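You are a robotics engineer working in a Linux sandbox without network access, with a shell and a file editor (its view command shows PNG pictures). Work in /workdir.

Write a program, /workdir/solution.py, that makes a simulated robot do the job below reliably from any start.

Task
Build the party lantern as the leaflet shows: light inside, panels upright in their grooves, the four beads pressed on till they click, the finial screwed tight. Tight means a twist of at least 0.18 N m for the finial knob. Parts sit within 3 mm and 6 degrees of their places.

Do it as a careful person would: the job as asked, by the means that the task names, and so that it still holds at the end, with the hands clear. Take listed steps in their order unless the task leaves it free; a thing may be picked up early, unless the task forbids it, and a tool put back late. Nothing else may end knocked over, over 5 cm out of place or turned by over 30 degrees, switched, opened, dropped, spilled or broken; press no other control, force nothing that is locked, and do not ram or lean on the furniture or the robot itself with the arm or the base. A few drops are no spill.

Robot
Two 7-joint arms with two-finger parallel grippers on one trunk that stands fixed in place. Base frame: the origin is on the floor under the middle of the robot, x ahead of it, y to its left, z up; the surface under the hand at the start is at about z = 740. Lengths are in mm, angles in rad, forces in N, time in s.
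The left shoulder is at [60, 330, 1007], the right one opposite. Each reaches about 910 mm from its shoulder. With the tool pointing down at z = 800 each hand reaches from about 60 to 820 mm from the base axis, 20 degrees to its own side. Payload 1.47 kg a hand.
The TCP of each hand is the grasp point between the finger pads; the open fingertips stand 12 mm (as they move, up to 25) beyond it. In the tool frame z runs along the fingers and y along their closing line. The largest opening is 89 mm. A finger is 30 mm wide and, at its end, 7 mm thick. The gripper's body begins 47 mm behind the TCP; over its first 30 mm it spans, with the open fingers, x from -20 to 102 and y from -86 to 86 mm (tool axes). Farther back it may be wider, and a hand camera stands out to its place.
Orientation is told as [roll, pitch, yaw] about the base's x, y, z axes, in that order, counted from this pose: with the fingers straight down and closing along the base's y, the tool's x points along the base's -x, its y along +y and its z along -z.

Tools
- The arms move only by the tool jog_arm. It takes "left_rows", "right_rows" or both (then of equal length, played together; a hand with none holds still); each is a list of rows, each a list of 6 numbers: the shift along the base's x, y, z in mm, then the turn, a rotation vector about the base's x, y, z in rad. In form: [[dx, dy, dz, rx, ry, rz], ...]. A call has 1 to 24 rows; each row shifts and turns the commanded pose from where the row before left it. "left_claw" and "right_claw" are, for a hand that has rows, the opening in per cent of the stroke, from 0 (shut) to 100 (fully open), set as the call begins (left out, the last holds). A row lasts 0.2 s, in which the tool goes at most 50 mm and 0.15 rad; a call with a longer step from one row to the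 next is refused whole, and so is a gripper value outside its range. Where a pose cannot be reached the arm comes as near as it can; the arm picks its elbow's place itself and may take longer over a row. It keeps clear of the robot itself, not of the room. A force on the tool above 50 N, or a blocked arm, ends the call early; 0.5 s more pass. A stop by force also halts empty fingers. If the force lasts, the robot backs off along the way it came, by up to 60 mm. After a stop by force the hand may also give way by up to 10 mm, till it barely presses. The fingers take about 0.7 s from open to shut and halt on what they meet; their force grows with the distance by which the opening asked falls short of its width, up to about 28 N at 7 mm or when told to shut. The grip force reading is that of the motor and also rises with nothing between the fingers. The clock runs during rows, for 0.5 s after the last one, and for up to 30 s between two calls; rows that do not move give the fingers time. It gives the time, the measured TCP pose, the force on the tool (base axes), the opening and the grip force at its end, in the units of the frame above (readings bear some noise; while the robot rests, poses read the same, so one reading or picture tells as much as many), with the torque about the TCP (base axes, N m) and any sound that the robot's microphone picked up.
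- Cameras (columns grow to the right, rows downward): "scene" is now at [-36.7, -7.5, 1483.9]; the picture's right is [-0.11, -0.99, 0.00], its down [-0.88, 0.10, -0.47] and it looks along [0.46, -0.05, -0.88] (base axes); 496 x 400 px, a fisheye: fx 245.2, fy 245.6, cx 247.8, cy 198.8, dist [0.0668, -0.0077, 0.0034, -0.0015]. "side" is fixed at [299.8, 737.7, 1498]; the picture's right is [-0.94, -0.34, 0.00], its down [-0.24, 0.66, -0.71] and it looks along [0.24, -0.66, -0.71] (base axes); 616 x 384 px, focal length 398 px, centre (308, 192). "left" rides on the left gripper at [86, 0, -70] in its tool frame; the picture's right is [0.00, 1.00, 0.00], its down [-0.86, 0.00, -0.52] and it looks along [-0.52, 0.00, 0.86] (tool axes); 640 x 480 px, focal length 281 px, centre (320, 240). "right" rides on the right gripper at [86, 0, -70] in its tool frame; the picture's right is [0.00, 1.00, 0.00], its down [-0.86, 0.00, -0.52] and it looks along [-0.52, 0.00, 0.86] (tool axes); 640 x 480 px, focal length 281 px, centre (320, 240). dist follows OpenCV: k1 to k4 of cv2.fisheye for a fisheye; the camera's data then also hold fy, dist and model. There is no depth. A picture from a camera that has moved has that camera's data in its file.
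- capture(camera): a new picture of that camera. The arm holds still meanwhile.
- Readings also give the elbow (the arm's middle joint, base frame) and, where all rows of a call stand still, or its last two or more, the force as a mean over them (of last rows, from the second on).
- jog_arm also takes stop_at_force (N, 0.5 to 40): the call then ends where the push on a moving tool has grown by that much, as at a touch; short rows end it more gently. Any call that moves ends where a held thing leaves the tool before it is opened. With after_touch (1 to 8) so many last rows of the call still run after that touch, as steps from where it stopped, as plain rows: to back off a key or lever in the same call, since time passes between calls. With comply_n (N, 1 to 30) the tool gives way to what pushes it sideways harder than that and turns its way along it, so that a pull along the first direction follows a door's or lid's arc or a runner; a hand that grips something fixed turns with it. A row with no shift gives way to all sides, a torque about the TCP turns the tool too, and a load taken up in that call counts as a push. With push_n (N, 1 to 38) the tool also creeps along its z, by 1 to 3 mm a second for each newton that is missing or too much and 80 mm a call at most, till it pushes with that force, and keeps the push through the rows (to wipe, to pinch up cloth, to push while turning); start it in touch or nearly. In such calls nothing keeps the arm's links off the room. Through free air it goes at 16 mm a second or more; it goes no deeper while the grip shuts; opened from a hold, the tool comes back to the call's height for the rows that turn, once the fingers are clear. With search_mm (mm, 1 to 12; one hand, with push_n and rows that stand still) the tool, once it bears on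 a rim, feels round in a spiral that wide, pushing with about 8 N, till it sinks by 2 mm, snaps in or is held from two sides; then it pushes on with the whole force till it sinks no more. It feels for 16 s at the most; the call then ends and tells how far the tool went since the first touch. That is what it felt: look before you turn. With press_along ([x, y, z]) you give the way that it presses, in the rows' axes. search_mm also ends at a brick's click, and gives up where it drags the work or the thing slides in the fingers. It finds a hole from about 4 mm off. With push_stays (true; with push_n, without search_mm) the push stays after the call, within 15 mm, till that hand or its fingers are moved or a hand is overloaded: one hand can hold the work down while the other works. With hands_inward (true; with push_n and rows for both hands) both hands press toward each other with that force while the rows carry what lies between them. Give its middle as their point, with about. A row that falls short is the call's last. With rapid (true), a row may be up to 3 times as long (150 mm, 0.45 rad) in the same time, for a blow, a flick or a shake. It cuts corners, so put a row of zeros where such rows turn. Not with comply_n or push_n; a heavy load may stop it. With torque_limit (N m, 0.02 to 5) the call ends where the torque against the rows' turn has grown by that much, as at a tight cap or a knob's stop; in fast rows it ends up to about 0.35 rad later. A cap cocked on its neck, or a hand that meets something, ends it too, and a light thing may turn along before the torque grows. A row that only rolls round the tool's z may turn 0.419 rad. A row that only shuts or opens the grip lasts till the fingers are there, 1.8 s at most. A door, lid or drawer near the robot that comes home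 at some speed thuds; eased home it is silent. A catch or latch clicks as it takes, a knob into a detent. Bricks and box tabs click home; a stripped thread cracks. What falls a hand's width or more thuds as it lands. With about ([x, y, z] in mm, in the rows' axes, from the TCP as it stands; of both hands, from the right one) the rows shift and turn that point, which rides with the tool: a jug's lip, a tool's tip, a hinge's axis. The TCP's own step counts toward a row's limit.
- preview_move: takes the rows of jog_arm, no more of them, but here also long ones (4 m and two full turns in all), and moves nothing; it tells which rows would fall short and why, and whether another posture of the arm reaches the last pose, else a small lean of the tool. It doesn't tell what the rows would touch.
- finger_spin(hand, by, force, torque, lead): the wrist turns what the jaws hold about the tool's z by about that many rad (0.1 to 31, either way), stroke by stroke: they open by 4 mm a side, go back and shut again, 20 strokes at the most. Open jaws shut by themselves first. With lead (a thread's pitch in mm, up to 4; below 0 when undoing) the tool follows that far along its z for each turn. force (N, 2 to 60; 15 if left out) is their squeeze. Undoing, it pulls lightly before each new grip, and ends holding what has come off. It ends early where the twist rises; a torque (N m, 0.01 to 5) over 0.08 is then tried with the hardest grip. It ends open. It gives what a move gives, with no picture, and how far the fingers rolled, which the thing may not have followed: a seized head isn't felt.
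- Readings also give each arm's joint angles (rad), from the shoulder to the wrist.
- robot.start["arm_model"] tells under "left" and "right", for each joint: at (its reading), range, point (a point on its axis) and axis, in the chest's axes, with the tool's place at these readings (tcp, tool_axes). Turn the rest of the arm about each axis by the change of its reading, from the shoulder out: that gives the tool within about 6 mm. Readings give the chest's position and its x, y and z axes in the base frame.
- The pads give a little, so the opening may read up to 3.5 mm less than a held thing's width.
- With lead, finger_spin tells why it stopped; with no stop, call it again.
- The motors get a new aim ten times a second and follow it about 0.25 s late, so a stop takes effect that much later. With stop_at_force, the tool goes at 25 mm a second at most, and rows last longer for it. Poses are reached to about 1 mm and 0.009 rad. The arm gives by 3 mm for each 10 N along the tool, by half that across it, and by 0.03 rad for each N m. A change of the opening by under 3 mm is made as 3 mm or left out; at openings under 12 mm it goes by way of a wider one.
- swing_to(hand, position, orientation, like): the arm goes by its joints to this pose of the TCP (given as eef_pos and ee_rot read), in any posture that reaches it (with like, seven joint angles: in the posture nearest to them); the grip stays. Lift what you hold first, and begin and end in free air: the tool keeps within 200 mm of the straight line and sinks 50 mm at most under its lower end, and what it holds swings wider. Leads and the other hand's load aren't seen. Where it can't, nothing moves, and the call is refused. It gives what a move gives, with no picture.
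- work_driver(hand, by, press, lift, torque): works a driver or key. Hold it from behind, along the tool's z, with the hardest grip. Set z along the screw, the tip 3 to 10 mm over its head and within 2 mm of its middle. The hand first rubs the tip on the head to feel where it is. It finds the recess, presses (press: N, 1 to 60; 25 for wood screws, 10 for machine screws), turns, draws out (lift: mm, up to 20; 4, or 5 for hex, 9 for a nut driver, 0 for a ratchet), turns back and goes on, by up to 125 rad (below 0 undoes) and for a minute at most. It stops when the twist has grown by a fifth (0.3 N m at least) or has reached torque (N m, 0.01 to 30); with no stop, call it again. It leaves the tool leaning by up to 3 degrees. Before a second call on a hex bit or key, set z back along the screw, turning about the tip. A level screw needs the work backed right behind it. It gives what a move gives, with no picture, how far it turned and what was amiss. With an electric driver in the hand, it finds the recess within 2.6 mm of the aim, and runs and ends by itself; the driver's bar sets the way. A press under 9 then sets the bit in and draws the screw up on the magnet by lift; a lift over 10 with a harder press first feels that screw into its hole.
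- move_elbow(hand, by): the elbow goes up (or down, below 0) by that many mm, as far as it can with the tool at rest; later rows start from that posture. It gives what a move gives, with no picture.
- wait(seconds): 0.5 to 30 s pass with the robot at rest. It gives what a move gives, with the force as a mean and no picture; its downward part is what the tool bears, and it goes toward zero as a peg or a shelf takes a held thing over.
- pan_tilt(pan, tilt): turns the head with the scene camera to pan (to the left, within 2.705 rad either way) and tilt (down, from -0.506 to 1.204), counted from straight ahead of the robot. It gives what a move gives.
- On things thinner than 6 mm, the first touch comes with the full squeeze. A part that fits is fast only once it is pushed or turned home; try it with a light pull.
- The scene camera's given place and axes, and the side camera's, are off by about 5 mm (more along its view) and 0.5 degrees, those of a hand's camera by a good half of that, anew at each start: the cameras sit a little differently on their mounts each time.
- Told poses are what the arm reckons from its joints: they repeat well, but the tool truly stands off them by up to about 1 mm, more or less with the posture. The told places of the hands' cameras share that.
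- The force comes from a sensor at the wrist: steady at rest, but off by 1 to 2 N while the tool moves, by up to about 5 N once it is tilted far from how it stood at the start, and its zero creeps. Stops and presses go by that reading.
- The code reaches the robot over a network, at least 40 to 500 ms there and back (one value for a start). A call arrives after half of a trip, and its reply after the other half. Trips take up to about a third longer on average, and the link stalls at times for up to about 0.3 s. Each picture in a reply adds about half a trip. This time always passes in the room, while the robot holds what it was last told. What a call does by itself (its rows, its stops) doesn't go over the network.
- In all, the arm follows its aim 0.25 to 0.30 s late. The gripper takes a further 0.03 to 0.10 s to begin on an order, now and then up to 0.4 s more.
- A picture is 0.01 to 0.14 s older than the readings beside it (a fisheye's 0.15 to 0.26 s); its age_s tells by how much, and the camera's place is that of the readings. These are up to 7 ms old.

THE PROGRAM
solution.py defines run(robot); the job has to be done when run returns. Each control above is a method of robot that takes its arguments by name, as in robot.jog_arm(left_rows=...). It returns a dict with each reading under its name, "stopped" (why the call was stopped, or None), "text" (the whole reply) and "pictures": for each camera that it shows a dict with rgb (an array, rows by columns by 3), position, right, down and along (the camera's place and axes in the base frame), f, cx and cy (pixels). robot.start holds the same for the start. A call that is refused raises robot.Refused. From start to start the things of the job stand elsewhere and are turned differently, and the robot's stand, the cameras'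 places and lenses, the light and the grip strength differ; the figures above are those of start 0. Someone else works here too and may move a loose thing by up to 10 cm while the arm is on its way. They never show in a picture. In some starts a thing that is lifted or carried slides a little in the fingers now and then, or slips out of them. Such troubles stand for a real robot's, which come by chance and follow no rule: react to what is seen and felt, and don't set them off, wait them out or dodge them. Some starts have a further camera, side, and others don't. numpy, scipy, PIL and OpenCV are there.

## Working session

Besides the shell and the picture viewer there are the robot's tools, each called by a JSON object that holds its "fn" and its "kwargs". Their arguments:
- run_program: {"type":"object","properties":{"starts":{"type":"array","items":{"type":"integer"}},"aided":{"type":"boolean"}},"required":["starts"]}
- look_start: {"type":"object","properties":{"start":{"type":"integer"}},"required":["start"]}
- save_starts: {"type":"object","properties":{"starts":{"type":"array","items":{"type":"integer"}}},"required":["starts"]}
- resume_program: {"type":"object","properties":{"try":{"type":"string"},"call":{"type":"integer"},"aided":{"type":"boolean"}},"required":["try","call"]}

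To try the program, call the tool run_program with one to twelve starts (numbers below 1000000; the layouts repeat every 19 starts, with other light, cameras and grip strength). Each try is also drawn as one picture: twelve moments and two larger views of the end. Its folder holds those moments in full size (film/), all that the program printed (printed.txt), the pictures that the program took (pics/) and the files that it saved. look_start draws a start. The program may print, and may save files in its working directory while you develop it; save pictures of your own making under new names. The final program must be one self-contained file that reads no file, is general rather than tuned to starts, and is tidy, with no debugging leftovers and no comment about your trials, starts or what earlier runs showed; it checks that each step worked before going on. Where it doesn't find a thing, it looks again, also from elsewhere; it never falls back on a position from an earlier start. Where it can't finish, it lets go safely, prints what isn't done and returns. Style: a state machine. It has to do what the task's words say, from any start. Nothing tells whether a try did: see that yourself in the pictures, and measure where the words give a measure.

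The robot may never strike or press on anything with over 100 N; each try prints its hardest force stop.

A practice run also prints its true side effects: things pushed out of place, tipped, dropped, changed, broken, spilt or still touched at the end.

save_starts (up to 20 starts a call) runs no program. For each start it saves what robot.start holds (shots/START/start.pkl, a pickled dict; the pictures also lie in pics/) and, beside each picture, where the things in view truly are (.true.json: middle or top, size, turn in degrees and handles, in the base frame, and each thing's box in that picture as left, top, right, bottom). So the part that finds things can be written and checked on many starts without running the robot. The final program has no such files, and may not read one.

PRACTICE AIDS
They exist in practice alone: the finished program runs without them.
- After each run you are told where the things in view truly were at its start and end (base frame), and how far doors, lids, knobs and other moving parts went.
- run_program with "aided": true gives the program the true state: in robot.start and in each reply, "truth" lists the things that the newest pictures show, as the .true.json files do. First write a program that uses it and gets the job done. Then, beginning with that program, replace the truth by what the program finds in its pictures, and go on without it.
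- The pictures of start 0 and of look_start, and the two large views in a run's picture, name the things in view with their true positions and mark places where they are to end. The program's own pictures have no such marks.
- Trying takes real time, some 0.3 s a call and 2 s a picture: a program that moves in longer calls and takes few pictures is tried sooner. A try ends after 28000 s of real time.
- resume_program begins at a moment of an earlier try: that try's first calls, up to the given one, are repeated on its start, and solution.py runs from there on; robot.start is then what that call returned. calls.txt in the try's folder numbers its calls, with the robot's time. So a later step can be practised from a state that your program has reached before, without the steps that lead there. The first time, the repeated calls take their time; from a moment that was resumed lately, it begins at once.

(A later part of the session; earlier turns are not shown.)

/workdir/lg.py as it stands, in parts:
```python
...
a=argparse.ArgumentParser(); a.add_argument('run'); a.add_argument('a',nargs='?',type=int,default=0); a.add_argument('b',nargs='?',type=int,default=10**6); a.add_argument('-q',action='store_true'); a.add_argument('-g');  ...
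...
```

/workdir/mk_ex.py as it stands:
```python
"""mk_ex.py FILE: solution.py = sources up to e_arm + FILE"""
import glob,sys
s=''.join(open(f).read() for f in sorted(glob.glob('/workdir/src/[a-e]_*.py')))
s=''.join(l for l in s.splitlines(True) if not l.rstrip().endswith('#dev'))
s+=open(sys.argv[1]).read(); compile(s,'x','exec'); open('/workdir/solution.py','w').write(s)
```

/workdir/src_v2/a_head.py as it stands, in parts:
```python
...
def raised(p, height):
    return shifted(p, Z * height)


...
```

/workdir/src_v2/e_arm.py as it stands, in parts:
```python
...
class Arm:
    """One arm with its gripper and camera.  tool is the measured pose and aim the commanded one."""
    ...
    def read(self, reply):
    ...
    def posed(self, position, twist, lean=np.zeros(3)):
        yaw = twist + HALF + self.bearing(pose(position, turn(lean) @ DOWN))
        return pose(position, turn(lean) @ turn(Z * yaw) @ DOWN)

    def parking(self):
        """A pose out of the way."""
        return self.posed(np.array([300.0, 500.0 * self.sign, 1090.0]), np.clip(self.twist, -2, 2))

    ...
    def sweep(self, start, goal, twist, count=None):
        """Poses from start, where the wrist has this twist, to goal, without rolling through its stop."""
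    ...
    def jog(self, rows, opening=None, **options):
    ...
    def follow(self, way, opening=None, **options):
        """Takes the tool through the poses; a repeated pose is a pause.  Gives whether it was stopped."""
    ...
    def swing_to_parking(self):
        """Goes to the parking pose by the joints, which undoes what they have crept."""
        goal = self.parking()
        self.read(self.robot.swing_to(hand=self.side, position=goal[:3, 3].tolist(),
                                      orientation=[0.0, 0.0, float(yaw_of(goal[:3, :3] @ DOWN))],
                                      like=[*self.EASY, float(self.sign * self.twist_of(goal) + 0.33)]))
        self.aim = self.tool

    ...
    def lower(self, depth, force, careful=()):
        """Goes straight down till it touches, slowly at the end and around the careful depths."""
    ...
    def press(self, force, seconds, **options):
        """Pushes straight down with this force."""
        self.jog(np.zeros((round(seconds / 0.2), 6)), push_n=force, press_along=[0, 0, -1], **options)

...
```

View /workdir/v/a.png

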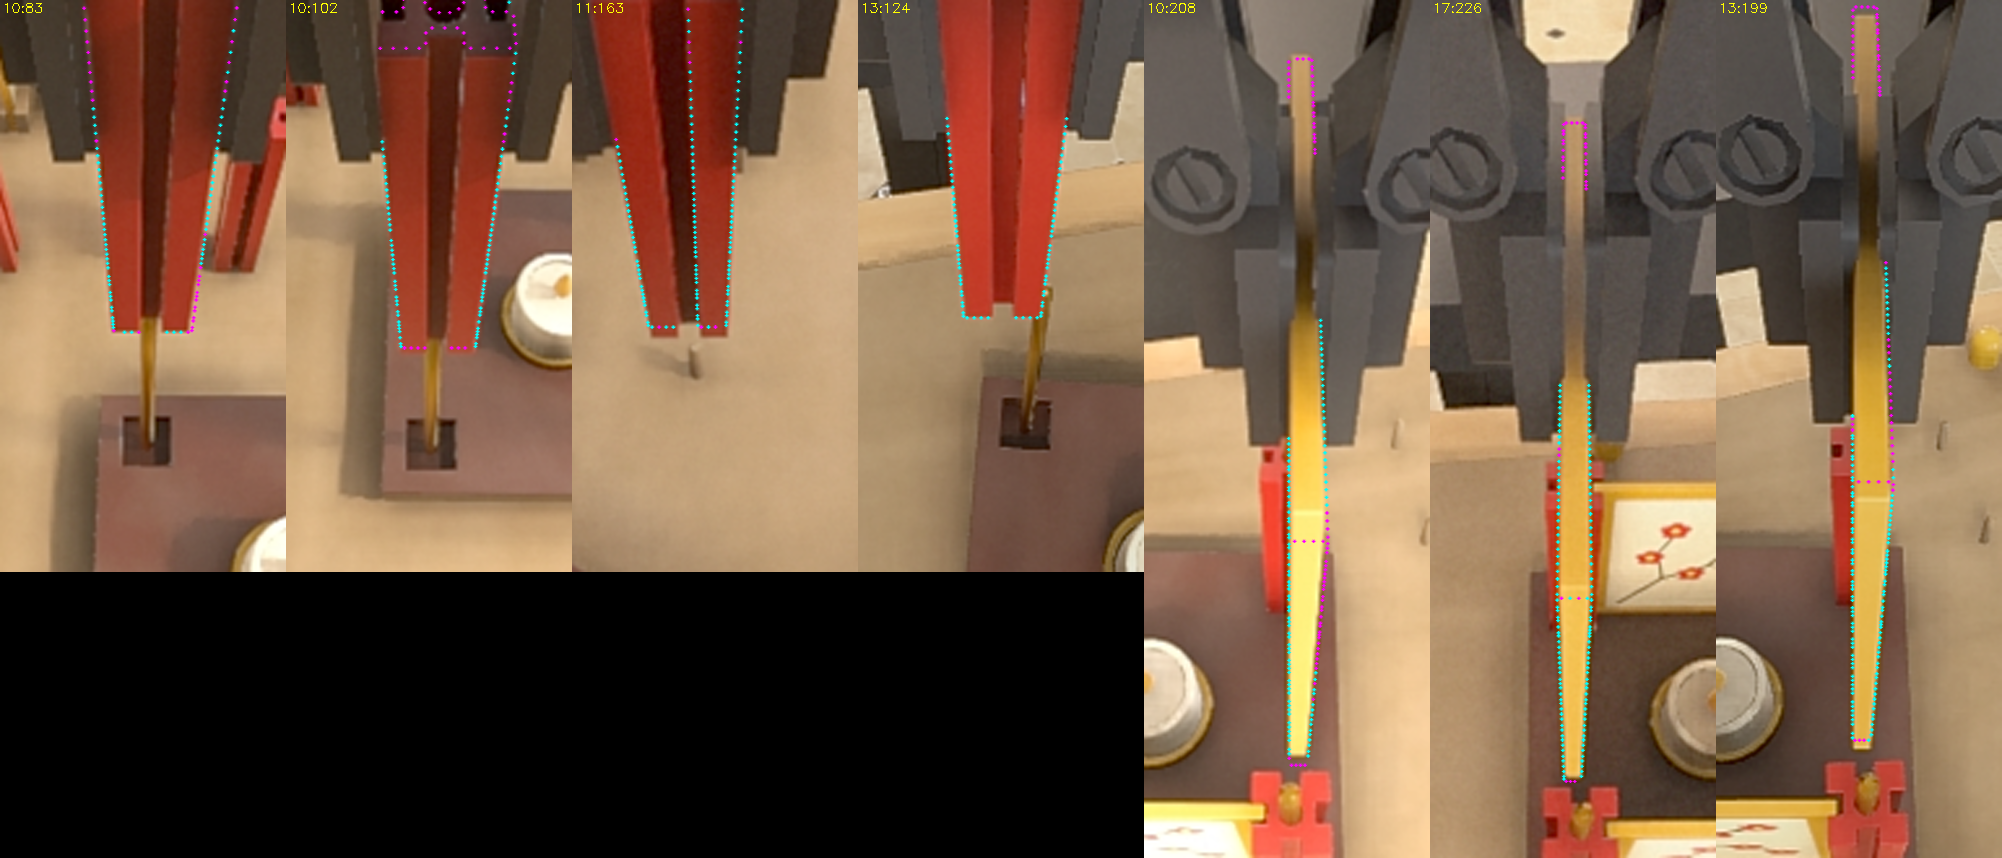

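```bash
cd /workdir && for d in runs/00[89]_* runs/01[01]_*; do grep -H -E "has left the fingers|thud|slid |swung |leaves the tool|left the tool" $d/log.txt | sed -E 's/runs\/(.*)\/log.txt:/\1 /; s/ j7 \S+//; s/KEYS.*//; s/F\[.*\] o/o/; s/jog_arm //' | cut -c1-200 | awk '{k=$1" "$2; if($2=="slid"||$2=="swung"){c[k]++; if(c[k]>2) next}; print}'; done | head -60
```

```text
009_start4      slid (-2.1,-0.1,33.2 y-0.0 t0.3) [0.002 -0.004 -0] 0.49 95
010_start12      slid (-0.2,0.2,34.6 y0.0 t0.2) [-0.001 0.004 0] 0.51 95
010_start12      slid (0.4,-0.1,34.6 y-0.1 t3.9) [0.011 0.068 -0.001] 0.61 93
010_start9      slid (0.3,-0.1,33.7 y-0.0 t0.6) [-0.001 0.011 -0] 0.45 96
010_start9      slid (-0.1,-0.2,34.1 y-0.0 t0.6) [-0.003 0.01 -0] 0.55 69
011_start1      slid (-0.7,1.1,118.7 y0.0 t0.7) 0.90 0.71 208
011_start10 230 left_rows=[12.5 -186.4 119.7 0 0 -2.5]x24 -> t499.9 [572.4 205.3 1014.9] [-0.007 -0.01 -2.7] o0.0 STOP stopped in row 13 (left hand): the held thing left the tool; the comma TEXT left 
011_start10      TROUBLE the left arm was stopped: stopped in row 13 (left hand): the held thing left the tool; the commanded pose is now the measured one
011_start11 68 left_rows=[0 0 23.8 0 -0 -0]x1 -> t144.3 [539.2 152.7 903.1] [0.002 0.002 -3.0] o0.0 STOP stopped in row 1 (left hand): the held thing left the tool; the comman TEXT left joints allow a
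011_start11      TROUBLE the left arm was stopped: stopped in row 1 (left hand): the held thing left the tool; the commanded pose is now the measured one
011_start11      swung (-1.3,0.9,95.0 y1.5 t0.2) 0.68 0.66 182
011_start11      swung (-1.3,0.9,94.9 y1.1 t0.1) 0.58 0.71 179
011_start11      slid (2.8,5.0,122.7 y-0.4 t0.6) 0.45 0.51 144
011_start11      slid (3.1,5.8,136.6 y-0.3 t0.7) 0.55 0.50 149
011_start13 266 right_rows=[-94.5 246.5 110.0 -0 0.001 1.3]x16 -> t525.8 [640.5 -169.8 949.1] [-0.005 -0.001 1.6] o0.0 STOP stopped in row 4 (right hand): the held thing left the tool; the comma TEXT 
011_start13      TROUBLE the right arm was stopped: stopped in row 4 (right hand): the held thing left the tool; the commanded pose is now the measured one
011_start13 279 right_rows=[0 0 28.0 0 0 0]x2 stop_at_force=20 -> t541.8 [640.6 -172.7 802.5] [0 -0.002 1.6] o0.0 STOP stopped in row 2 (right hand): the held thing left the tool; the comma TEXT right
011_start15      slid (0.8,0.0,92.7 y-0.0 t0.1) 0.92 0.57 73
011_start16      slid (-0.4,0.7,117.9 y-0.0 t0.3) 0.83 0.63 159
011_start16 237 right_rows=[0 0 17.0 0 -0 0]x1 -> t393.2 [676.1 -75.6 820.5] [0 0 1.5] o0.0 STOP stopped in row 1 (right hand): the held thing left the tool; the comma TEXT right joints allow a turn a
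011_start16      TROUBLE the right arm was stopped: stopped in row 1 (right hand): the held thing left the tool; the commanded pose is now the measured one
011_start17      swung (0.2,0.0,91.5 y0.2 t0.5) 0.88 0.69 212
011_start17      slid (0.7,0.2,101.5 y0.2 t0.1) 0.96 0.57 73
011_start17      swung (-1.5,-1.0,109.9 y0.2 t0.6) 0.82 0.66 168
011_start5      slid (-0.4,0.1,99.6 y-0.3 t0.2) 0.87 0.55 190
011_start7      slid (-0.1,1.1,117.7 y0.1 t0.6) 0.89 0.63 201
011_start8      swung (2.8,0.2,105.9 y0.4 t0.9) 0.82 0.66 151
011_start8      swung (1.8,-0.6,103.7 y0.1 t1.1) 0.86 0.72 159
011_start8 417 right_rows=[0 0 28.0 0 0 0]x2 stop_at_force=20 -> t766.5 [622.8 -334.6 807.5] [0.009 -0.007 -2.7] o0.0 STOP stopped in row 2 (right hand): the held thing left the tool; the comma TEXT r
```

```bash
cd /workdir && python3 lg.py 011_start10 219 236 -w 230 | grep -E "held|STOP|TRUTH|==|^2" | cut -c1-200 | head -30; python3 lg.py 011_start10 231 400 -g "TRUTH.*blossom" -w 900| grep -o "blossom panel [^|]*" | awk '!s[$0]++' | tail -8;  python3 lg.py 011_start13 259 281 -g "held|left the tool" | cut -c1-150; python3 lg.py 011_start11 60 70 -g "held|left the tool"| cut -c1-150; ls runs/011_start10 runs/011_start10/film
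```

```text
== approach call 220 clock 481 real 3175 cpu 61 panel 10 tries 0
221 L[-83.7 204.4 -26.0 0.022 -0.012 1.8]x18 c20.22 -> t486.7 [566.9 285.5 895.1] [-0.007 -0.007 -1.6] F[-0.4 -0.5 -0.4] T[0.07 -0.05 0.02] o18.2
== grasp call 222 clock 487 real 3190 cpu 61 panel 10 tries 1
223 L[-1.4 1.0 -10.0 -0 -0 -0.001]x1 -> t488.0 [565.9 287.1 885.2] [-0.007 -0.007 -1.6] F[-0.3 -0.7 -0.1] T[0.11 -0.05 0.03] o18.2
224 L[0 0 -43.8 0 0 0]x4 saf=6 -> t490.8 [565.7 286.8 841.0] [-0.007 -0.007 -1.6] F[-0.7 -0.4 -0.2] T[0.07 -0.1 0.02] o18.2
226 L[0 0 0 0 0 0]x1 c0.00 -> t492.6 [568.0 286.5 842.2] [0.005 -0.007 -1.6] F[3.1 -0.5 0] T[0.07 -0.43 -0.16] o3.6
227 L[0 0 28.0 0 0 0]x2 saf=20 -> t494.4 [565.7 286.3 869.0] [-0.007 -0.007 -1.6] F[-0.2 -0.5 -0.7] T[0.09 -0.02 0.02] o3.6
228 L[0.477 0 25.8 -0 0 -0]x1 -> t495.4 [566.6 286.2 895.6] [-0.007 -0.007 -1.6] F[-0.3 -0.4 -0.5] T[0.06 -0.05 0.01] o3.6
 TRUTH battery light [636.0, 24.0, 792.0] y-38.0 t0.0 | lantern post [680.0, -40.0, 816.0] y-11.0 t0.0 | lantern post [593.0, 89.0, 816.0] y172.0 t0.0 | lantern post [701.0, 67.0, 816.0] y166.0 t0.0 |
 held (-1.2,0.1,92.4 y-0.3 t0.1) 0.69 0.47 182
== carry call 229 clock 495 real 3232 cpu 62 panel 10 tries 1
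230 L[12.5 -186.4 119.7 0 0 -2.5]x24 -> t499.9 [572.4 205.3 1014.9] [-0.007 -0.01 -2.7] F[-0.3 -0.5 -0.2] T[0.08 -0.04 0.02] o0.0 STOP stopped in row 13 (left hand): the held thing left the tool; the 
 TROUBLE the left arm was stopped: stopped in row 13 (left hand): the held thing left the tool; the commanded pose is now the measured one
== recover call 230 clock 500 real 3255 cpu 62 panel 10 tries 2
231 L[0 0 0 0 0 0]x1 c20.22 -> t501.0 [572.4 205.2 1014.9] [-0.005 -0.012 -2.7] F[-0.4 -0.3 -0.2] T[0.05 -0.05 0.03] o18.2
232 L[0 0 55.0 0 0 0]x2 -> t502.2 [572.0 205.1 1069.9] [-0.005 -0.01 -2.7] F[-0.4 -0.6 -0.4] T[0.08 -0.05 0.02] o18.2
== choose call 232 clock 502 real 3265 cpu 62 panel 10 tries 2
== approach call 234 clock 502 real 3267 cpu 62 panel 10 tries 2
235 L[-64.8 79.9 -174.5 0.005 -0.013 1.1]x14 c20.22 -> t506.4 [506.6 285.6 895.4] [0.002 -0.005 -1.6] F[-0.3 -0.6 -0.1] T[0.09 -0.04 0.02] o18.2
 TRUTH blossom panel [583.0, 151.0, 773.0] y-175.0 t92.0
== grasp call 236 clock 506 real 3280 cpu 62 panel 10 tries 3
blossom panel [583.0, 151.0, 773.0] y-175.0 t92.0
blossom panel [506.0, 285.0, 853.0] y-90.0 t0.0 
blossom panel [584.0, 36.0, 954.0] y-101.0 t0.0
blossom panel [583.0, 36.0, 819.0] y-101.0 t0.0 
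blossom panel [583.0, 152.0, 773.0] y-175.0 t92.0
# 011_start13
265  held (-1.1,53.6,26.7 y0.4 t0.2) 0.84 0.77 232
266 266 R[-94.5 246.5 110.0 -0 0.001 1.3]x16 -> t525.8 [640.5 -169.8 949.1] [-0.005 -0.001 1.6] F[-0.3 0.4 0] T[-0.04 -0.05 0.02] o0.0 STOP stopped in
266  TROUBLE the right arm was stopped: stopped in row 4 (right hand): the held thing left the tool; the commanded pose is now the measured one
279 279 R[0 0 28.0 0 0 0]x2 saf=20 -> t541.8 [640.6 -172.7 802.5] [0 -0.002 1.6] F[-0.1 0.2 0] T[-0.04 -0.02 0.01] o0.0 STOP stopped in row 2 (right h
# 011_start11
68 68 L[0 0 23.8 0 -0 -0]x1 -> t144.3 [539.2 152.7 903.1] [0.002 0.002 -3.0] F[-0.1 0.1 0] T[-0.02 0.01 -0.01] o0.0 STOP stopped in row 1 (left hand):
68  TROUBLE the left arm was stopped: stopped in row 1 (left hand): the held thing left the tool; the commanded pose is now the measured one
runs/011_start10:
calls.txt
film
film.png
log.txt
mount_left.npy
mount_right.npy
pics
printed.txt
solution.py
states.pkl

runs/011_start10/film:
00_0s.png
01_33s.png
02_77s.png
03_104s.png
04_135s.png
05_181s.png
06_238s.png
07_311s.png
08_398s.png
09_481s.png
10_596s.png
11_722s.png
```

```bash
cd /workdir && cat > tt.py <<'E'
import glob,re,collections,numpy as np
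C=collections.defaultdict(list)
for d in sorted(glob.glob('runs/011_*')):
    for l in open(d+'/log.txt'):
        m=re.match(r'== (\w+) call (\d+) .* cpu \d+ (.*) (\d+) tries (\d+)',l)
        if m: st,n,kind=m[1],m[2],m[3]
        m=re.match(r'\s+checked \((\S+),(\S+),(\S+) y(\S+) t(\S+)\) (\S+) (\d+)',l)
        if m: C[kind].append((float(m[6]),float(m[3]),float(m[5]),int(m[7]),d[14:]+':'+n))
for k,v in C.items():
    v.sort(); a=np.array([x[:4] for x in v]); print(k,len(v),'support',np.percentile(a[:,0],[10,50,90]).round(2),'z',np.percentile(a[:,1],[0,10,50,90,100]).round(1),'lowest',[(x[0],x[1],x[4]) for x in v[:4]])
E
python3 tt.py; for s in 5 7 8 17; do python3 lg.py 011_start$s -g "pressed|heard|snap" -w 400 | sed -E 's/ -> .*TEXT/ TEXT/' | cut -c1-120 | head -14; done
```

```text
light 12 support [0.87 0.9  0.92] z [0.7 0.9 1.2 1.6 1.9] lowest [(0.87, 0.9, '11:56'), (0.87, 0.9, '18:39'), (0.87, 1.3, '8:52'), (0.89, 1.3, '13:43')]
post 48 support [0.91 0.94 0.96] z [-1.6 -1.  -0.3  0.1  0.7] lowest [(0.87, 0.0, '10:133'), (0.89, -0.7, '13:68'), (0.89, 0.2, '15:98'), (0.9, -0.9, '0:66')]
panel 45 support [0.9  0.97 0.98] z [-3.5 -0.4  0.1  0.9  1.8] lowest [(0.78, -0.1, '7:217'), (0.83, 0.5, '7:193'), (0.83, 0.8, '1:199'), (0.86, 0.7, '13:185')]
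top frame 9 support [0.9  0.93 0.94] z [-0.9 -0.8 -0.5 -0.1 -0.1] lowest [(0.87, -0.8, '1:244'), (0.91, -0.9, '0:240'), (0.91, -0.3, '16:265'), (0.92, -0.1, '17:260')]
bead 31 support [0.79 0.92 0.95] z [-0.5  0.2  1.1  2.4  4.1] lowest [(0.77, 0.3, '17:376'), (0.77, 0.5, '13:360'), (0.79, 1.0, '13:473'), (0.79, 1.0, '1:346')]
large roof 5 support [0.91 0.94 0.95] z [-0.3 -0.3 -0.2  0.3  0.4] lowest [(0.91, -0.2, '16:390'), (0.92, -0.3, '13:498'), (0.94, -0.2, '15:395'), (0.94, 0.2, '8:403')]
small roof 5 support [0.94 0.96 0.97] z [-0.4 -0.3 -0.1  0.5  0.5] lowest [(0.93, -0.1, '16:415'), (0.96, -0.4, '17:457'), (0.96, 0.5, '13:522'), (0.97, -0.1, '15:418')]
finial 3 support [0.58 0.68 0.82] z [0.2 0.2 0.3 1.9 2.3] lowest [(0.56, 0.2, '13:628'), (0.68, 0.3, '8:508'), (0.85, 2.3, '16:501')]
# 011_start5
312  pressed 0.64 [-5.3 1.8 16.7] False
319  pressed 24 1.58 [-5.2 4.0 23.1] False
320 320 L[0 0 0 0 0 0]x8 push_n=31  TEXT heard: snap
320  pressed 31 0.88 [-5.7 6.2 31.2] True
346  pressed 0.25 [-7.0 6.7 16.4] False
353  pressed 24 1.45 [-6.2 6.0 25.1] False
354  pressed 31 1.35 [-8.4 7.5 30.2] False
355  pressed 38 1.25 [-11.5 9.8 37.6] False
# 011_start7
260  pressed 1.53 [-4.0 -5.6 17.5] False
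267 267 R[0 0 0 0 0 0]x8 push_n=24  TEXT heard: snap
267  pressed 24 0.94 [-3.8 -5.8 25.1] True
293  pressed 0.68 [-6.4 5.0 18.0] False
300  pressed 24 1.48 [-6.0 6.7 22.9] False
301  pressed 31 1.28 [-8.7 9.8 30.6] False
302  pressed 38 1.18 [-10.1 12.4 38.2] False
327  pressed 1.83 [-5.5 3.2 16.9] False
334  pressed 24 1.35 [-5.0 5.5 23.2] False
335 335 L[0 0 0 0 0 0]x8 push_n=31  TEXT heard: snap
335  pressed 31 0.65 [-7.7 5.8 30.5] True
# 011_start8
271  pressed 0.25 [-3.2 -4.4 17.2] False
278  pressed 24 1.49 [-3.8 -5.2 23.3] False
279  pressed 31 1.29 [-3.9 -5.8 30.5] False
280 280 R[0 0 0 0 0 0]x8 push_n=38  TEXT heard: snap
280  pressed 38 0.79 [-4.0 -5.3 37.1] True
301  pressed -0.17 [-1.5 -5.1 16.8] False
308  pressed 24 1.71 [-2.4 -4.7 22.7] False
309  pressed 31 1.31 [-4.3 -6.2 32.1] False
310  pressed 38 1.31 [-5.2 -6.7 37.4] False
335  pressed -0.09 [-3.7 -4.9 16.6] False
342  pressed 24 0.50 [-6.5 -7.1 24.0] False
343  pressed 31 0.40 [-9.4 -8.0 31.5] False
344  pressed 38 0.30 [-10.3 -11.1 38.9] False
# 011_start17
281 281 L[0 0 0 0 0 0]x2 push_n=10  search_mm=3 TEXT the left tool went since the first touch: [-1.7, 0.7, -10.0] / hear
307  pressed 1.05 [-7.0 4.2 15.3] False
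314  pressed 24 1.68 [-8.2 4.5 23.5] False
315  pressed 31 1.48 [-11.6 6.6 31.1] False
316  pressed 38 1.38 [-15.1 8.7 39.0] False
341  pressed 1.85 [-7.9 4.8 17.6] False
348 348 L[0 0 0 0 0 0]x8 push_n=24  TEXT heard: snap
348  pressed 24 1.36 [-7.4 4.5 23.2] True
373 373 L[0 0 0 0 0 0]x8 push_n=17  TEXT heard: snap
373  pressed -1.97 [-8.4 5.1 16.6] True
404 404 L[0 0 0 0 0 0]x8 push_n=17  TEXT heard: snap
404  pressed -0.91 [-5.9 4.2 17.4] True
```

```bash
cd /workdir && python3 lg.py 011_start5 341 358 -w 175 | grep -v -E "lantern \(|^==" | sed -E 's/TRUTH.*(corner bead [^|]*).*/T \1/; /TRUTH/d'; echo; python3 lg.py 011_start8 264 346 -w 2000 | grep -E "TRUTH|pressed|lowered|snap" | sed -E 's/TRUTH.*(corner bead [^|]*).*/T \1/; /TRUTH/d' | cut -c1-110; python3 lg.py 011_start17 276 312 -w 2000 | grep -E "TRUTH|pressed|lowered|snap|checked|TROUBLE" | sed -E 's/TRUTH.*(corner bead [^|]*).*/T \1/; /TRUTH/d' | cut -c1-110
```

```text
# 011_start5
 T corner bead [386.0, 8.0, 923.0] y34.0 t0.0
 held (0.0,0.1,27.9 y0.0 t0.0) 0.72 0.59 44
 error [0.24 0.147 -0.135 -7.4 15.1 1.4]
342 L[0.422 0 -0.005 -0 0.015 0]x1 -> t528.3 [386.3 9.3 939.5] [-0.005 -0.01 1.6] F[0.2 0.6 0] T[-0.09 0.04 0.01] o17.6
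343 L[1.0 0.281 -0.001 -0.01 0 -0]x1 -> t529.3 [387.1 9.8 939.8] [-0.002 -0.001 1.6] F[-0.1 0.5 -0.4] T[-0.08 0 0.01] o17.6
 settled [0.314 0.445 -0.287 -1.0 2.0 2.1]
344 L[0 0 -31.6 0 0 0]x11 saf=6 -> t532.4 [387.2 9.4 911.6] [-0.002 -0.001 1.6] F[-0.3 1.2 0.7] T[-0.09 0.07 0.01] o17.6 STOP stopped in row 11 (left hand): the force on the t
 lowered 0.89 [-0.3 1.2 0.7]
 T corner bead [387.0, 9.0, 895.0] y31.0 t0.0
 held (0.1,0.1,28.4 y-0.0 t0.0) 0.68 0.54 49
 seated 0.58
346 L[0 0 0 0 0 0]x8 push_n=17  -> t535.5 [387.4 9.3 911.3] [0.002 -0.002 1.6] F[-7.0 6.7 16.4] T[0 0.19 0.01] o17.6
 pressed 0.25 [-7.0 6.7 16.4] False
347 L[0 0 0 0 0 0]x1 c35.96 -> t537.0 [387.3 9.4 911.4] [-0.002 -0.002 1.6] F[0.7 0.7 0] T[-0.1 0.11 0.01] o31.6
348 L[0 0 55.0 0 0 0]x2 -> t538.1 [386.9 8.5 959.8] [-0.002 0 1.6] F[-0.2 0.4 0.4] T[-0.07 -0.01 0.01] o31.6
349 L[0 0 6.5 0 0 0]x1 -> t539.1 [387.6 9.4 966.4] [-0.002 -0.002 1.6] F[0 0.2 -0.2] T[-0.03 0.02 0] o31.6
351 L[0.198 0.629 -24.7 0 0 0]x2 c0.00 -> t541.1 [387.6 10.2 941.4] [0 -0.004 1.6] F[0.2 0.7 0] T[-0.13 0.04 0.01] o0.0
352 L[0 0 -16.0 0 0 0]x8 saf=4 -> t543.3 [387.8 10.2 930.0] [-0.002 -0.002 1.6] F[0.2 0.2 0.2] T[-0.05 0.04 0.01] o0.0 STOP stopped in row 8 (left hand): the force on the tool
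353 L[0 0 0 0 0 0]x8 push_n=24  -> t545.7 [389.4 8.8 929.1] [0 0.002 1.6] F[-6.2 6.0 25.1] T[0.14 0.24 -0.01] o0.0
 pressed 24 1.45 [-6.2 6.0 25.1] False
354 L[0 0 0 0 0 0]x8 push_n=31  -> t548.0 [389.5 8.7 929.0] [0.001 0.002 1.6] F[-8.4 7.5 30.2] T[0.18 0.33 -0.01] o0.0
 pressed 31 1.35 [-8.4 7.5 30.2] False
355 L[0 0 0 0 0 0]x8 push_n=38  -> t550.3 [389.7 8.6 928.9] [0.004 0 1.6] F[-11.5 9.8 37.6] T[0.26 0.41 -0.02] o0.0
 pressed 38 1.25 [-11.5 9.8 37.6] False
356 L[0 0 55.0 0 0 0]x2 c35.96 -> t551.4 [388.0 10.4 967.5] [-0.001 0.002 1.6] F[0.5 0.6 0] T[-0.09 0.1 0.01] o32.0
357 L[1.7 -1.8 16.4 0 0 0]x1 c35.96 -> t552.4 [389.2 8.0 984.5] [0 0.002 1.6] F[0.2 0.4 -0.3] T[-0.07 0.05 0.01] o32.0
 T corner bead [387.0, 9.0, 895.0] y35.0 t0.0
 checked (0.0,0.0,2.4 y-0.0 t0.1) 0.80 49

 T corner bead [366.0, 104.0, 805.0] y55.0 t0.0
 T corner bead [434.0, 37.0, 914.0] y18.0 t0.0
 lowered 0.16 [-0.1 -0.5 5.4]
 T corner bead [435.0, 38.0, 895.0] y22.0 t0.0
 pressed 0.25 [-3.2 -4.4 17.2] False
 T corner bead [436.0, 38.0, 895.0] y22.0 t0.0
 pressed 24 1.49 [-3.8 -5.2 23.3] False
 pressed 31 1.29 [-3.9 -5.8 30.5] False
280 R[0 0 0 0 0 0]x8 push_n=38  -> t527.9 [439.5 43.5 929.1] [0 -0.148 -2.2] F[-4.0 -5.3 37.1] T[-0.05 0.13 -0
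 pressed 38 0.79 [-4.0 -5.3 37.1] True
 T corner bead [436.0, 38.0, 894.0] y22.0 t0.0
 T corner bead [273.0, -101.0, 805.0] y16.0 t0.0
 T corner bead [326.0, 25.0, 923.0] y-72.0 t0.0
 lowered -0.19 [-0.1 -1.0 5.0]
 T corner bead [326.0, 26.0, 895.0] y-72.0 t0.0
 pressed -0.17 [-1.5 -5.1 16.8] False
 pressed 24 1.71 [-2.4 -4.7 22.7] False
 pressed 31 1.31 [-4.3 -6.2 32.1] False
 pressed 38 1.31 [-5.2 -6.7 37.4] False
 T corner bead [327.0, 26.0, 895.0] y-82.0 t0.0
 lowered 0.43 [0.8 -0.4 -0.2]
 T corner bead [326.0, 26.0, 895.0] y-82.0 t0.0
 pressed -0.09 [-3.7 -4.9 16.6] False
 pressed 24 0.50 [-6.5 -7.1 24.0] False
 pressed 31 0.40 [-9.4 -8.0 31.5] False
 pressed 38 0.30 [-10.3 -11.1 38.9] False
 lowered 9.39 [-0.1 -0.2 -0.8]
 T corner bead [514.0, 139.0, 904.0] y30.0 t1.0
281 L[0 0 0 0 0 0]x2 push_n=10  search_mm=3 -> t492.0 [512.8 138.7 910.6] [0.002 0.01 3.1] F[-0.1 0 -0.3] T[-0
 lowered -0.50 [-2.0 0.7 3.2]
 T corner bead [513.0, 139.0, 894.0] y28.0 t2.0
 T corner bead [513.0, 139.0, 894.0] y27.0 t0.0
 checked (-0.6,-0.0,1.4 y-0.0 t0.1) 0.94 60
 lowered 10.48 [0 0.1 -0.5]
 lowered 1.13 [-0.2 0.1 -0.2]
 pressed 1.05 [-7.0 4.2 15.3] False
```

```bash
cd /workdir && cat > ex5.py <<'E'
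import time
def run(robot):
    log=open('log.txt','w',buffering=1); t0=time.time(); np.set_printoptions(suppress=True,linewidth=200)
    class Spy:
        start=robot.start; Refused=robot.Refused
        def __getattr__(s,name):
            def call(**k):
                h='left' if 'left_rows' in k or k.get('hand')=='left' else 'right'
                a={x:(np.sum(v,0).round(2).tolist() if x.endswith('rows') else v) for x,v in k.items() if x not in('press_along','like','position','orientation')}
                try: r=getattr(robot,name)(**k)
                except robot.Refused as e: print(name,a,'REFUSED',e,file=log); raise
                extra=[l for l in r['text'].split('\n') if l.strip() and not l.startswith(('clock','left_','right_','chest','head pan','left joints','right joints'))]
                print(*a.values(),'t%.1f'%r['clock'],np.round(r[h+'_eef_pos'],1),np.round(r[h+'_ee_rot'],3),'F',r[h+'_wrist_force'],'T',r[h+'_ft_torque'],np.round(r[h+'_joint angles'],1) if name=='swing_to' else '',' '.join(extra)[:130],file=log)
                return r
            return call
    spy=Spy(); L,R=Arm(spy,'left'),Arm(spy,'right')
    R.follow(R.sweep(R.aim,R.parking(),R.twist)); R.swing_to_parking()
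    a=L
    a.follow(a.sweep(a.aim,a.posed(np.array([370.,170,950]),0.5),a.twist),0)
    a.follow([raised(a.aim,-160)]); a.lower(30,4)
    a.press(38,1.6)
    try: a.press(38,1.6,comply_n=2)
    except robot.Refused: pass
    a.follow([raised(a.aim,10)]); a.lower(20,4)
    for target in (15,25,32,38,42,45,47):
        rows=np.zeros((3,6)); rows[0,:3]=a.force*(0.15,0.15,0.3)-Z*0.3*target
        a.read(spy.jog_arm(left_rows=rows.tolist()))
    a.read(spy.jog_arm(left_rows=[[0,0,15,0,0,0],[0,0,25,0,0,0]],left_claw=40)); a.aim=a.tool
    a.lower(40,4)
    for k in range(2):
        try: a.jog([[0,0,0,0,0,-0.03]]*24,torque_limit=0.25,push_n=20,press_along=[0,0,-1])
        except robot.Refused: pass
    a.follow([raised(a.aim,200)]); a.follow(a.sweep(a.aim,a.parking(),a.twist)); a.swing_to_parking()
E
python3 mk_ex.py ex5.py
```

```text
(no output)
```

{"fn": "run_program", "kwargs": {"starts": [0], "aided": true}}

```text
start 0: the program ran to its end; ended at 54 s after 24 calls; force stops 0; side effects: none; picture: runs/013_start0/film.png
truly, at the start (base frame, mm): lantern base middle [542.0, 142.0, 822.0], turned -88.0 degrees; battery light middle [373.0, -258.0, 768.0], turned 118.0 degrees; lantern post middle [408.0, 293.0, 804.0], turned -88.0 degrees; lantern post middle [468.0, 295.0, 804.0], turned -88.0 degrees; lantern post middle [528.0, 297.0, 804.0], turned -88.0 degrees; lantern post middle [588.0, 299.0, 804.0], turned -88.0 degrees; blossom panel middle [402.0, 423.0, 799.0], turned -88.0 degrees; blossom panel middle [462.0, 425.0, 799.0], turned -88.0 degrees; blossom panel middle [522.0, 427.0, 799.0], turned -88.0 degrees; blossom panel middle [582.0, 428.0, 799.0], turned -88.0 degrees; top frame middle [586.0, -42.0, 755.0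], turned -88.0 degrees; large roof middle [420.0, -36.0, 804.0], turned 82.0 degrees; small roof middle [666.0, -240.0, 761.0], turned -86.0 degrees; corner bead middle [351.0, 305.0, 759.0], turned 140.0 degrees; corner bead middle [439.0, 371.0, 759.0], turned -100.0 degrees; corner bead middle [322.0, 382.0, 749.0], turned 68.0 degrees
truly, at the end (base frame, mm): lantern base middle [543.0, 142.0, 822.0], turned -88.0 degrees; battery light middle [373.0, -258.0, 768.0], turned 118.0 degrees; lantern post middle [408.0, 293.0, 804.0], turned -88.0 degrees; lantern post middle [468.0, 295.0, 804.0], turned -88.0 degrees; lantern post middle [528.0, 297.0, 804.0], turned -88.0 degrees; lantern post middle [588.0, 298.0, 804.0], turned -88.0 degrees; blossom panel middle [404.0, 423.0, 799.0], turned -88.0 degrees; blossom panel middle [464.0, 425.0, 799.0], turned -88.0 degrees; blossom panel middle [524.0, 427.0, 799.0], turned -88.0 degrees; blossom panel middle [584.0, 428.0, 799.0], turned -88.0 degrees; top frame middle [586.0, -42.0, 755.0], turned -88.0 degrees; large roof middle [420.0, -36.0, 804.0], turned 82.0 degrees; small roof middle [666.0, -240.0, 761.0], turned -86.0 degrees; corner bead middle [352.0, 305.0, 759.0], turned 140.0 degrees; corner bead middle [440.0, 371.0, 759.0], turned -100.0 degrees; corner bead middle [322.0, 382.0, 749.0], turned 68.0 degrees
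```

```bash
cd /workdir && cat runs/013*/log.txt | cut -c1-270
```

```text
[-90.27, -452.4, 5.24, -0.0, 0.0, -1.76] t4.1 [ 299.4 -500.1 1090.2] [ 0.     0.    -1.759] F [-0.2, 0.0, 0.2] T [0.01, -0.03, 0.0]  
right t5.2 [ 299.2 -500.3 1090.2] [ 0.    -0.002 -1.756] F [0.0, -0.2, -0.1] T [0.03, 0.0, 0.0] [ 0.1 -0.7 -0.4  2.2 -0.3  1.6 -1.7] 
[9.42, -116.91, -138.3, 0.0, 0.0, 3.04] 0.0 t10.7 [368.9 173.9 955.1] [-0.002 -0.004  3.031] F [0.0, 0.3, 0.1] T [-0.05, -0.02, 0.0]  
[0.39, -4.87, -5.76, 0.0, 0.0, 0.13] 0.0 t11.7 [369.5 168.9 949. ] [-0.002 -0.004 -3.114] F [0.0, 0.1, 0.5] T [-0.03, -0.01, 0.0]  
[0.0, 0.0, -160.0, 0.0, 0.0, 0.0] t13.3 [369.1 168.5 789. ] [-0.002 -0.005 -3.117] F [0.0, 0.1, 0.8] T [-0.03, -0.01, 0.0]  
[0.0, 0.0, -30.0, 0.0, 0.0, 0.0] 4 t15.1 [369.4 168.5 773.3] [-0.002 -0.002 -3.117] F [-0.1, 0.1, 1.3] T [-0.04, -0.12, 0.0]  stopped in row 1 (left hand): the force on the tool changed by as much as was asked; the commanded pose now lies on the row's line
[0.0, 0.0, 0.0, 0.0, 0.0, 0.0] 38 t17.4 [369.2 168.5 773.2] [-0.003  0.    -3.117] F [-14.5, 7.5, 38.8] T [0.16, 0.17, 0.02]  
[0.0, 0.0, 0.0, 0.0, 0.0, 0.0] 38 2 t19.8 [369.2 168.6 773.2] [ 0.002  0.    -3.117] F [-3.0, -0.2, 38.7] T [-0.01, 0.0, 0.02]  
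[0.0, 0.0, 10.0, 0.0, 0.0, 0.0] t20.7 [367.8 169.9 773.3] [ 0.006 -0.004 -3.119] F [3.1, -3.6, 14.7] T [-0.06, -0.34, 0.0]  
[0.0, 0.0, -20.0, 0.0, 0.0, 0.0] 4 t21.9 [367.2 170.4 773.3] [ 0.004 -0.002 -3.121] F [-1.0, 1.0, 2.3] T [-0.04, -0.04, 0.02]  stopped in row 1 (left hand): the force on the tool changed by as much as was asked; the commanded pose now lies on the row's line
[-0.15, 0.15, -3.81, 0.0, 0.0, 0.0] t23.2 [367.7 170.  773.3] [ 0.003 -0.002 -3.119] F [-4.6, 2.1, 11.7] T [0.06, -0.04, 0.02]  
[-0.69, 0.32, -3.99, 0.0, 0.0, 0.0] t24.6 [367.7 169.9 773.3] [ 0.003  0.    -3.119] F [-6.3, 4.6, 21.6] T [0.08, 0.1, -0.02]  
[-0.94, 0.69, -3.12, 0.0, 0.0, 0.0] t25.9 [367.7 170.  773.3] [ 0.005  0.    -3.119] F [-7.9, 3.9, 28.4] T [0.08, 0.19, 0.03]  
[-1.18, 0.58, -2.88, 0.0, 0.0, 0.0] t27.3 [367.7 169.9 773.3] [ 0.005  0.    -3.119] F [-8.7, 5.5, 35.5] T [0.13, 0.29, 0.02]  
[-1.3, 0.82, -1.95, 0.0, 0.0, 0.0] t28.7 [367.7 170.  773.2] [ 0.007  0.    -3.119] F [-8.9, 4.2, 39.7] T [0.15, 0.39, 0.05]  
[-1.34, 0.63, -1.59, 0.0, 0.0, 0.0] t30.0 [367.7 170.  773.3] [ 0.009  0.001 -3.119] F [-6.2, 2.7, 40.2] T [0.1, 0.48, 0.03]  
[-0.93, 0.4, -2.04, 0.0, 0.0, 0.0] t31.4 [367.7 170.  773.2] [ 0.011  0.002 -3.119] F [-6.2, 4.0, 44.7] T [0.12, 0.53, 0.02]  
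[0, 0, 40, 0, 0, 0] 40 t32.5 [361.1 173.2 793.6] [ 0.009 -0.005 -3.119] F [0.1, 0.2, 0.1] T [-0.04, 0.02, 0.01]  
[0.0, 0.0, -40.0, 0.0, 0.0, 0.0] 4 t34.5 [360.5 173.1 773.6] [ 0.007 -0.007 -3.119] F [0.3, 0.4, 1.0] T [0.01, 0.03, 0.0]  stopped in row 1 (left hand): the force on the tool changed by as much as was asked; the commanded pose now lies on the row's line
[0.0, 0.0, 0.0, 0.0, 0.0, -0.72] 0.25 20 t42.9 [367.7 167.6 773.6] [0.016 0.012 2.52 ] F [-2.2, 0.4, 4.9] T [0.1, 0.05, 0.06]  stopped in row 23 (left hand): the torque grew by the amount asked; the commanded pose is now the measured one
[0.0, 0.0, 0.0, 0.0, 0.0, -0.72] 0.25 20 t48.0 [372.3 163.3 773.7] [0.014 0.011 2.126] F [-0.8, 0.6, 2.3] T [0.02, 0.02, 0.03]  stopped in row 14 (left hand): the torque grew by the amount asked; the commanded pose is now the measured one
[0.0, 0.0, 200.0, 0.0, 0.0, 0.0] t49.9 [372.2 163.3 974.1] [0.01  0.016 2.124] F [0.2, 0.0, 0.4] T [-0.01, 0.03, 0.01]  
[-73.19, 336.62, 116.14, 0.02, 0.0, 1.09] t52.6 [ 299.5  500.9 1089.7] [ 0.002  0.    -3.063] F [0.2, -0.1, 0.4] T [0.01, 0.03, 0.0]  
left t54.0 [ 300.2  500.  1090.1] [-0.002  0.002 -3.066] F [0.0, 0.2, 0.4] T [-0.03, -0.01, 0.01] [ 0.1 -0.7 -0.4  2.2 -0.3  1.6 -0.2] 
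```

```bash
cd /workdir && for s in 8 13 16; do python3 lg.py 011_start$s -g "finger_spin|torque_limit" -w 420 | sed -E 's/hand=//; s/\[[-0-9. ]*\] F/F/' | cut -c1-260; done
```

```text
# 011_start8
491 491 finger_spin right by=31 force=20 torque=0.25 lead=1.25 -> t949.7 [386.4 -23.3 1008.2] F[1.3 -0.3 -0.7] T[0.05 0.21 -0.02] o38.2 TEXT fingers rolled: 17.628 / strokes: 7
493 493 finger_spin right by=31 force=20 torque=0.25 lead=1.25 -> t1010.6 [386.7 -23.2 1005.0] F[1.4 -0.1 -0.9] T[0.02 0.22 -0.01] o38.2 TEXT fingers rolled: 15.882 / strokes: 6
495 495 finger_spin right by=31 force=20 torque=0.25 lead=1.25 -> t1045.3 [387.4 -23.1 1004.9] F[0.8 -0.5 -0.8] T[0.06 0.13 0] o38.2 STOP the twist at the wrist rose to the torque asked for TEXT fingers rolled: 4.032 / strokes: 4
499 499 R[0 0 0 0 0 -0.84]x24 torque_limit=0.12 -> t1051.3 [387.4 -22.9 1005.0] F[0.9 -0.8 -0.3] T[0.16 0.14 -0.02] o25.7 STOP stopped in row 4 (right hand): the torque grew by the amount asked; th
504 504 R[0 0 0 0 0 -0.84]x24 torque_limit=0.22 -> t1057.2 [387.1 -22.6 1005.0] F[1.3 -0.3 -0.8] T[0.07 0.21 -0.02] o25.4 STOP stopped in row 3 (right hand): the torque grew by the amount asked; th
# 011_start13
611 611 finger_spin right by=31 force=20 torque=0.25 lead=1.25 -> t1076.3 [533.7 25.8 1009.8] F[-0.4 0.1 -0.1] T[-0.02 -0.09 0] o38.5 TEXT fingers rolled: 19.199 / strokes: 7
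613 613 finger_spin right by=31 force=20 torque=0.25 lead=1.25 -> t1136.1 [531.9 27.1 1007.4] F[-0.5 0 -0.1] T[0 -0.1 -0.01] o38.5 TEXT fingers rolled: 15.533 / strokes: 6
615 615 finger_spin right by=31 force=20 torque=0.25 lead=1.25 -> t1160.6 [531.3 28.1 1007.1] F[-0.2 0.5 0] T[-0.07 -0.05 -0.01] o38.5 STOP the twist at the wrist rose to the torque asked for TEXT fingers rolled: 2.304 / strokes: 3
619 619 R[0 0 0 0 0 -0.84]x24 torque_limit=0.12 -> t1168.3 [531.3 28.5 1007.7] F[-0.4 0.7 -0.1] T[-0.04 -0.06 -0.02] o25.2 STOP stopped in row 4 (right hand): the torque grew by the amount asked; th
624 624 R[0 0 0 0 0 -0.84]x24 torque_limit=0.22 -> t1173.5 [531.8 28.3 1007.6] F[-0.3 0.1 0.2] T[-0.06 -0.02 -0.03] o25.2 STOP stopped in row 4 (right hand): the torque grew by the amount asked; th
# 011_start16
484 484 finger_spin left by=31 force=20 torque=0.25 lead=1.25 -> t794.2 [577.9 85.0 1008.3] F[-0.5 0 0.1] T[0.01 -0.07 -0.01] o38.7 TEXT fingers rolled: 18.85 / strokes: 7
486 486 finger_spin left by=31 force=20 torque=0.25 lead=1.25 -> t855.3 [577.5 84.4 1007.4] F[-0.2 0.3 0] T[-0.02 -0.03 0] o38.7 TEXT fingers rolled: 15.882 / strokes: 6
488 488 finger_spin left by=31 force=20 torque=0.25 lead=1.25 -> t879.6 [578.1 83.9 1006.6] F[-0.4 0.3 0.2] T[-0.03 -0.05 -0.01] o38.7 STOP the twist at the wrist rose to the torque asked for TEXT fingers rolled: 2.339 / strokes: 3
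492 492 L[0 0 0 0 0 -0.84]x24 torque_limit=0.12 -> t887.2 [578.4 83.5 1007.0] F[-0.3 0.1 0] T[0 -0.01 -0.03] o25.5 STOP stopped in row 4 (left hand): the torque grew by the amount asked; the
497 497 L[0 0 0 0 0 -0.84]x24 torque_limit=0.22 -> t892.4 [578.7 83.9 1007.1] F[-0.5 0.3 0.1] T[0.04 -0.03 0] o25.2 STOP stopped in row 5 (left hand): the torque grew by the amount asked; the
```

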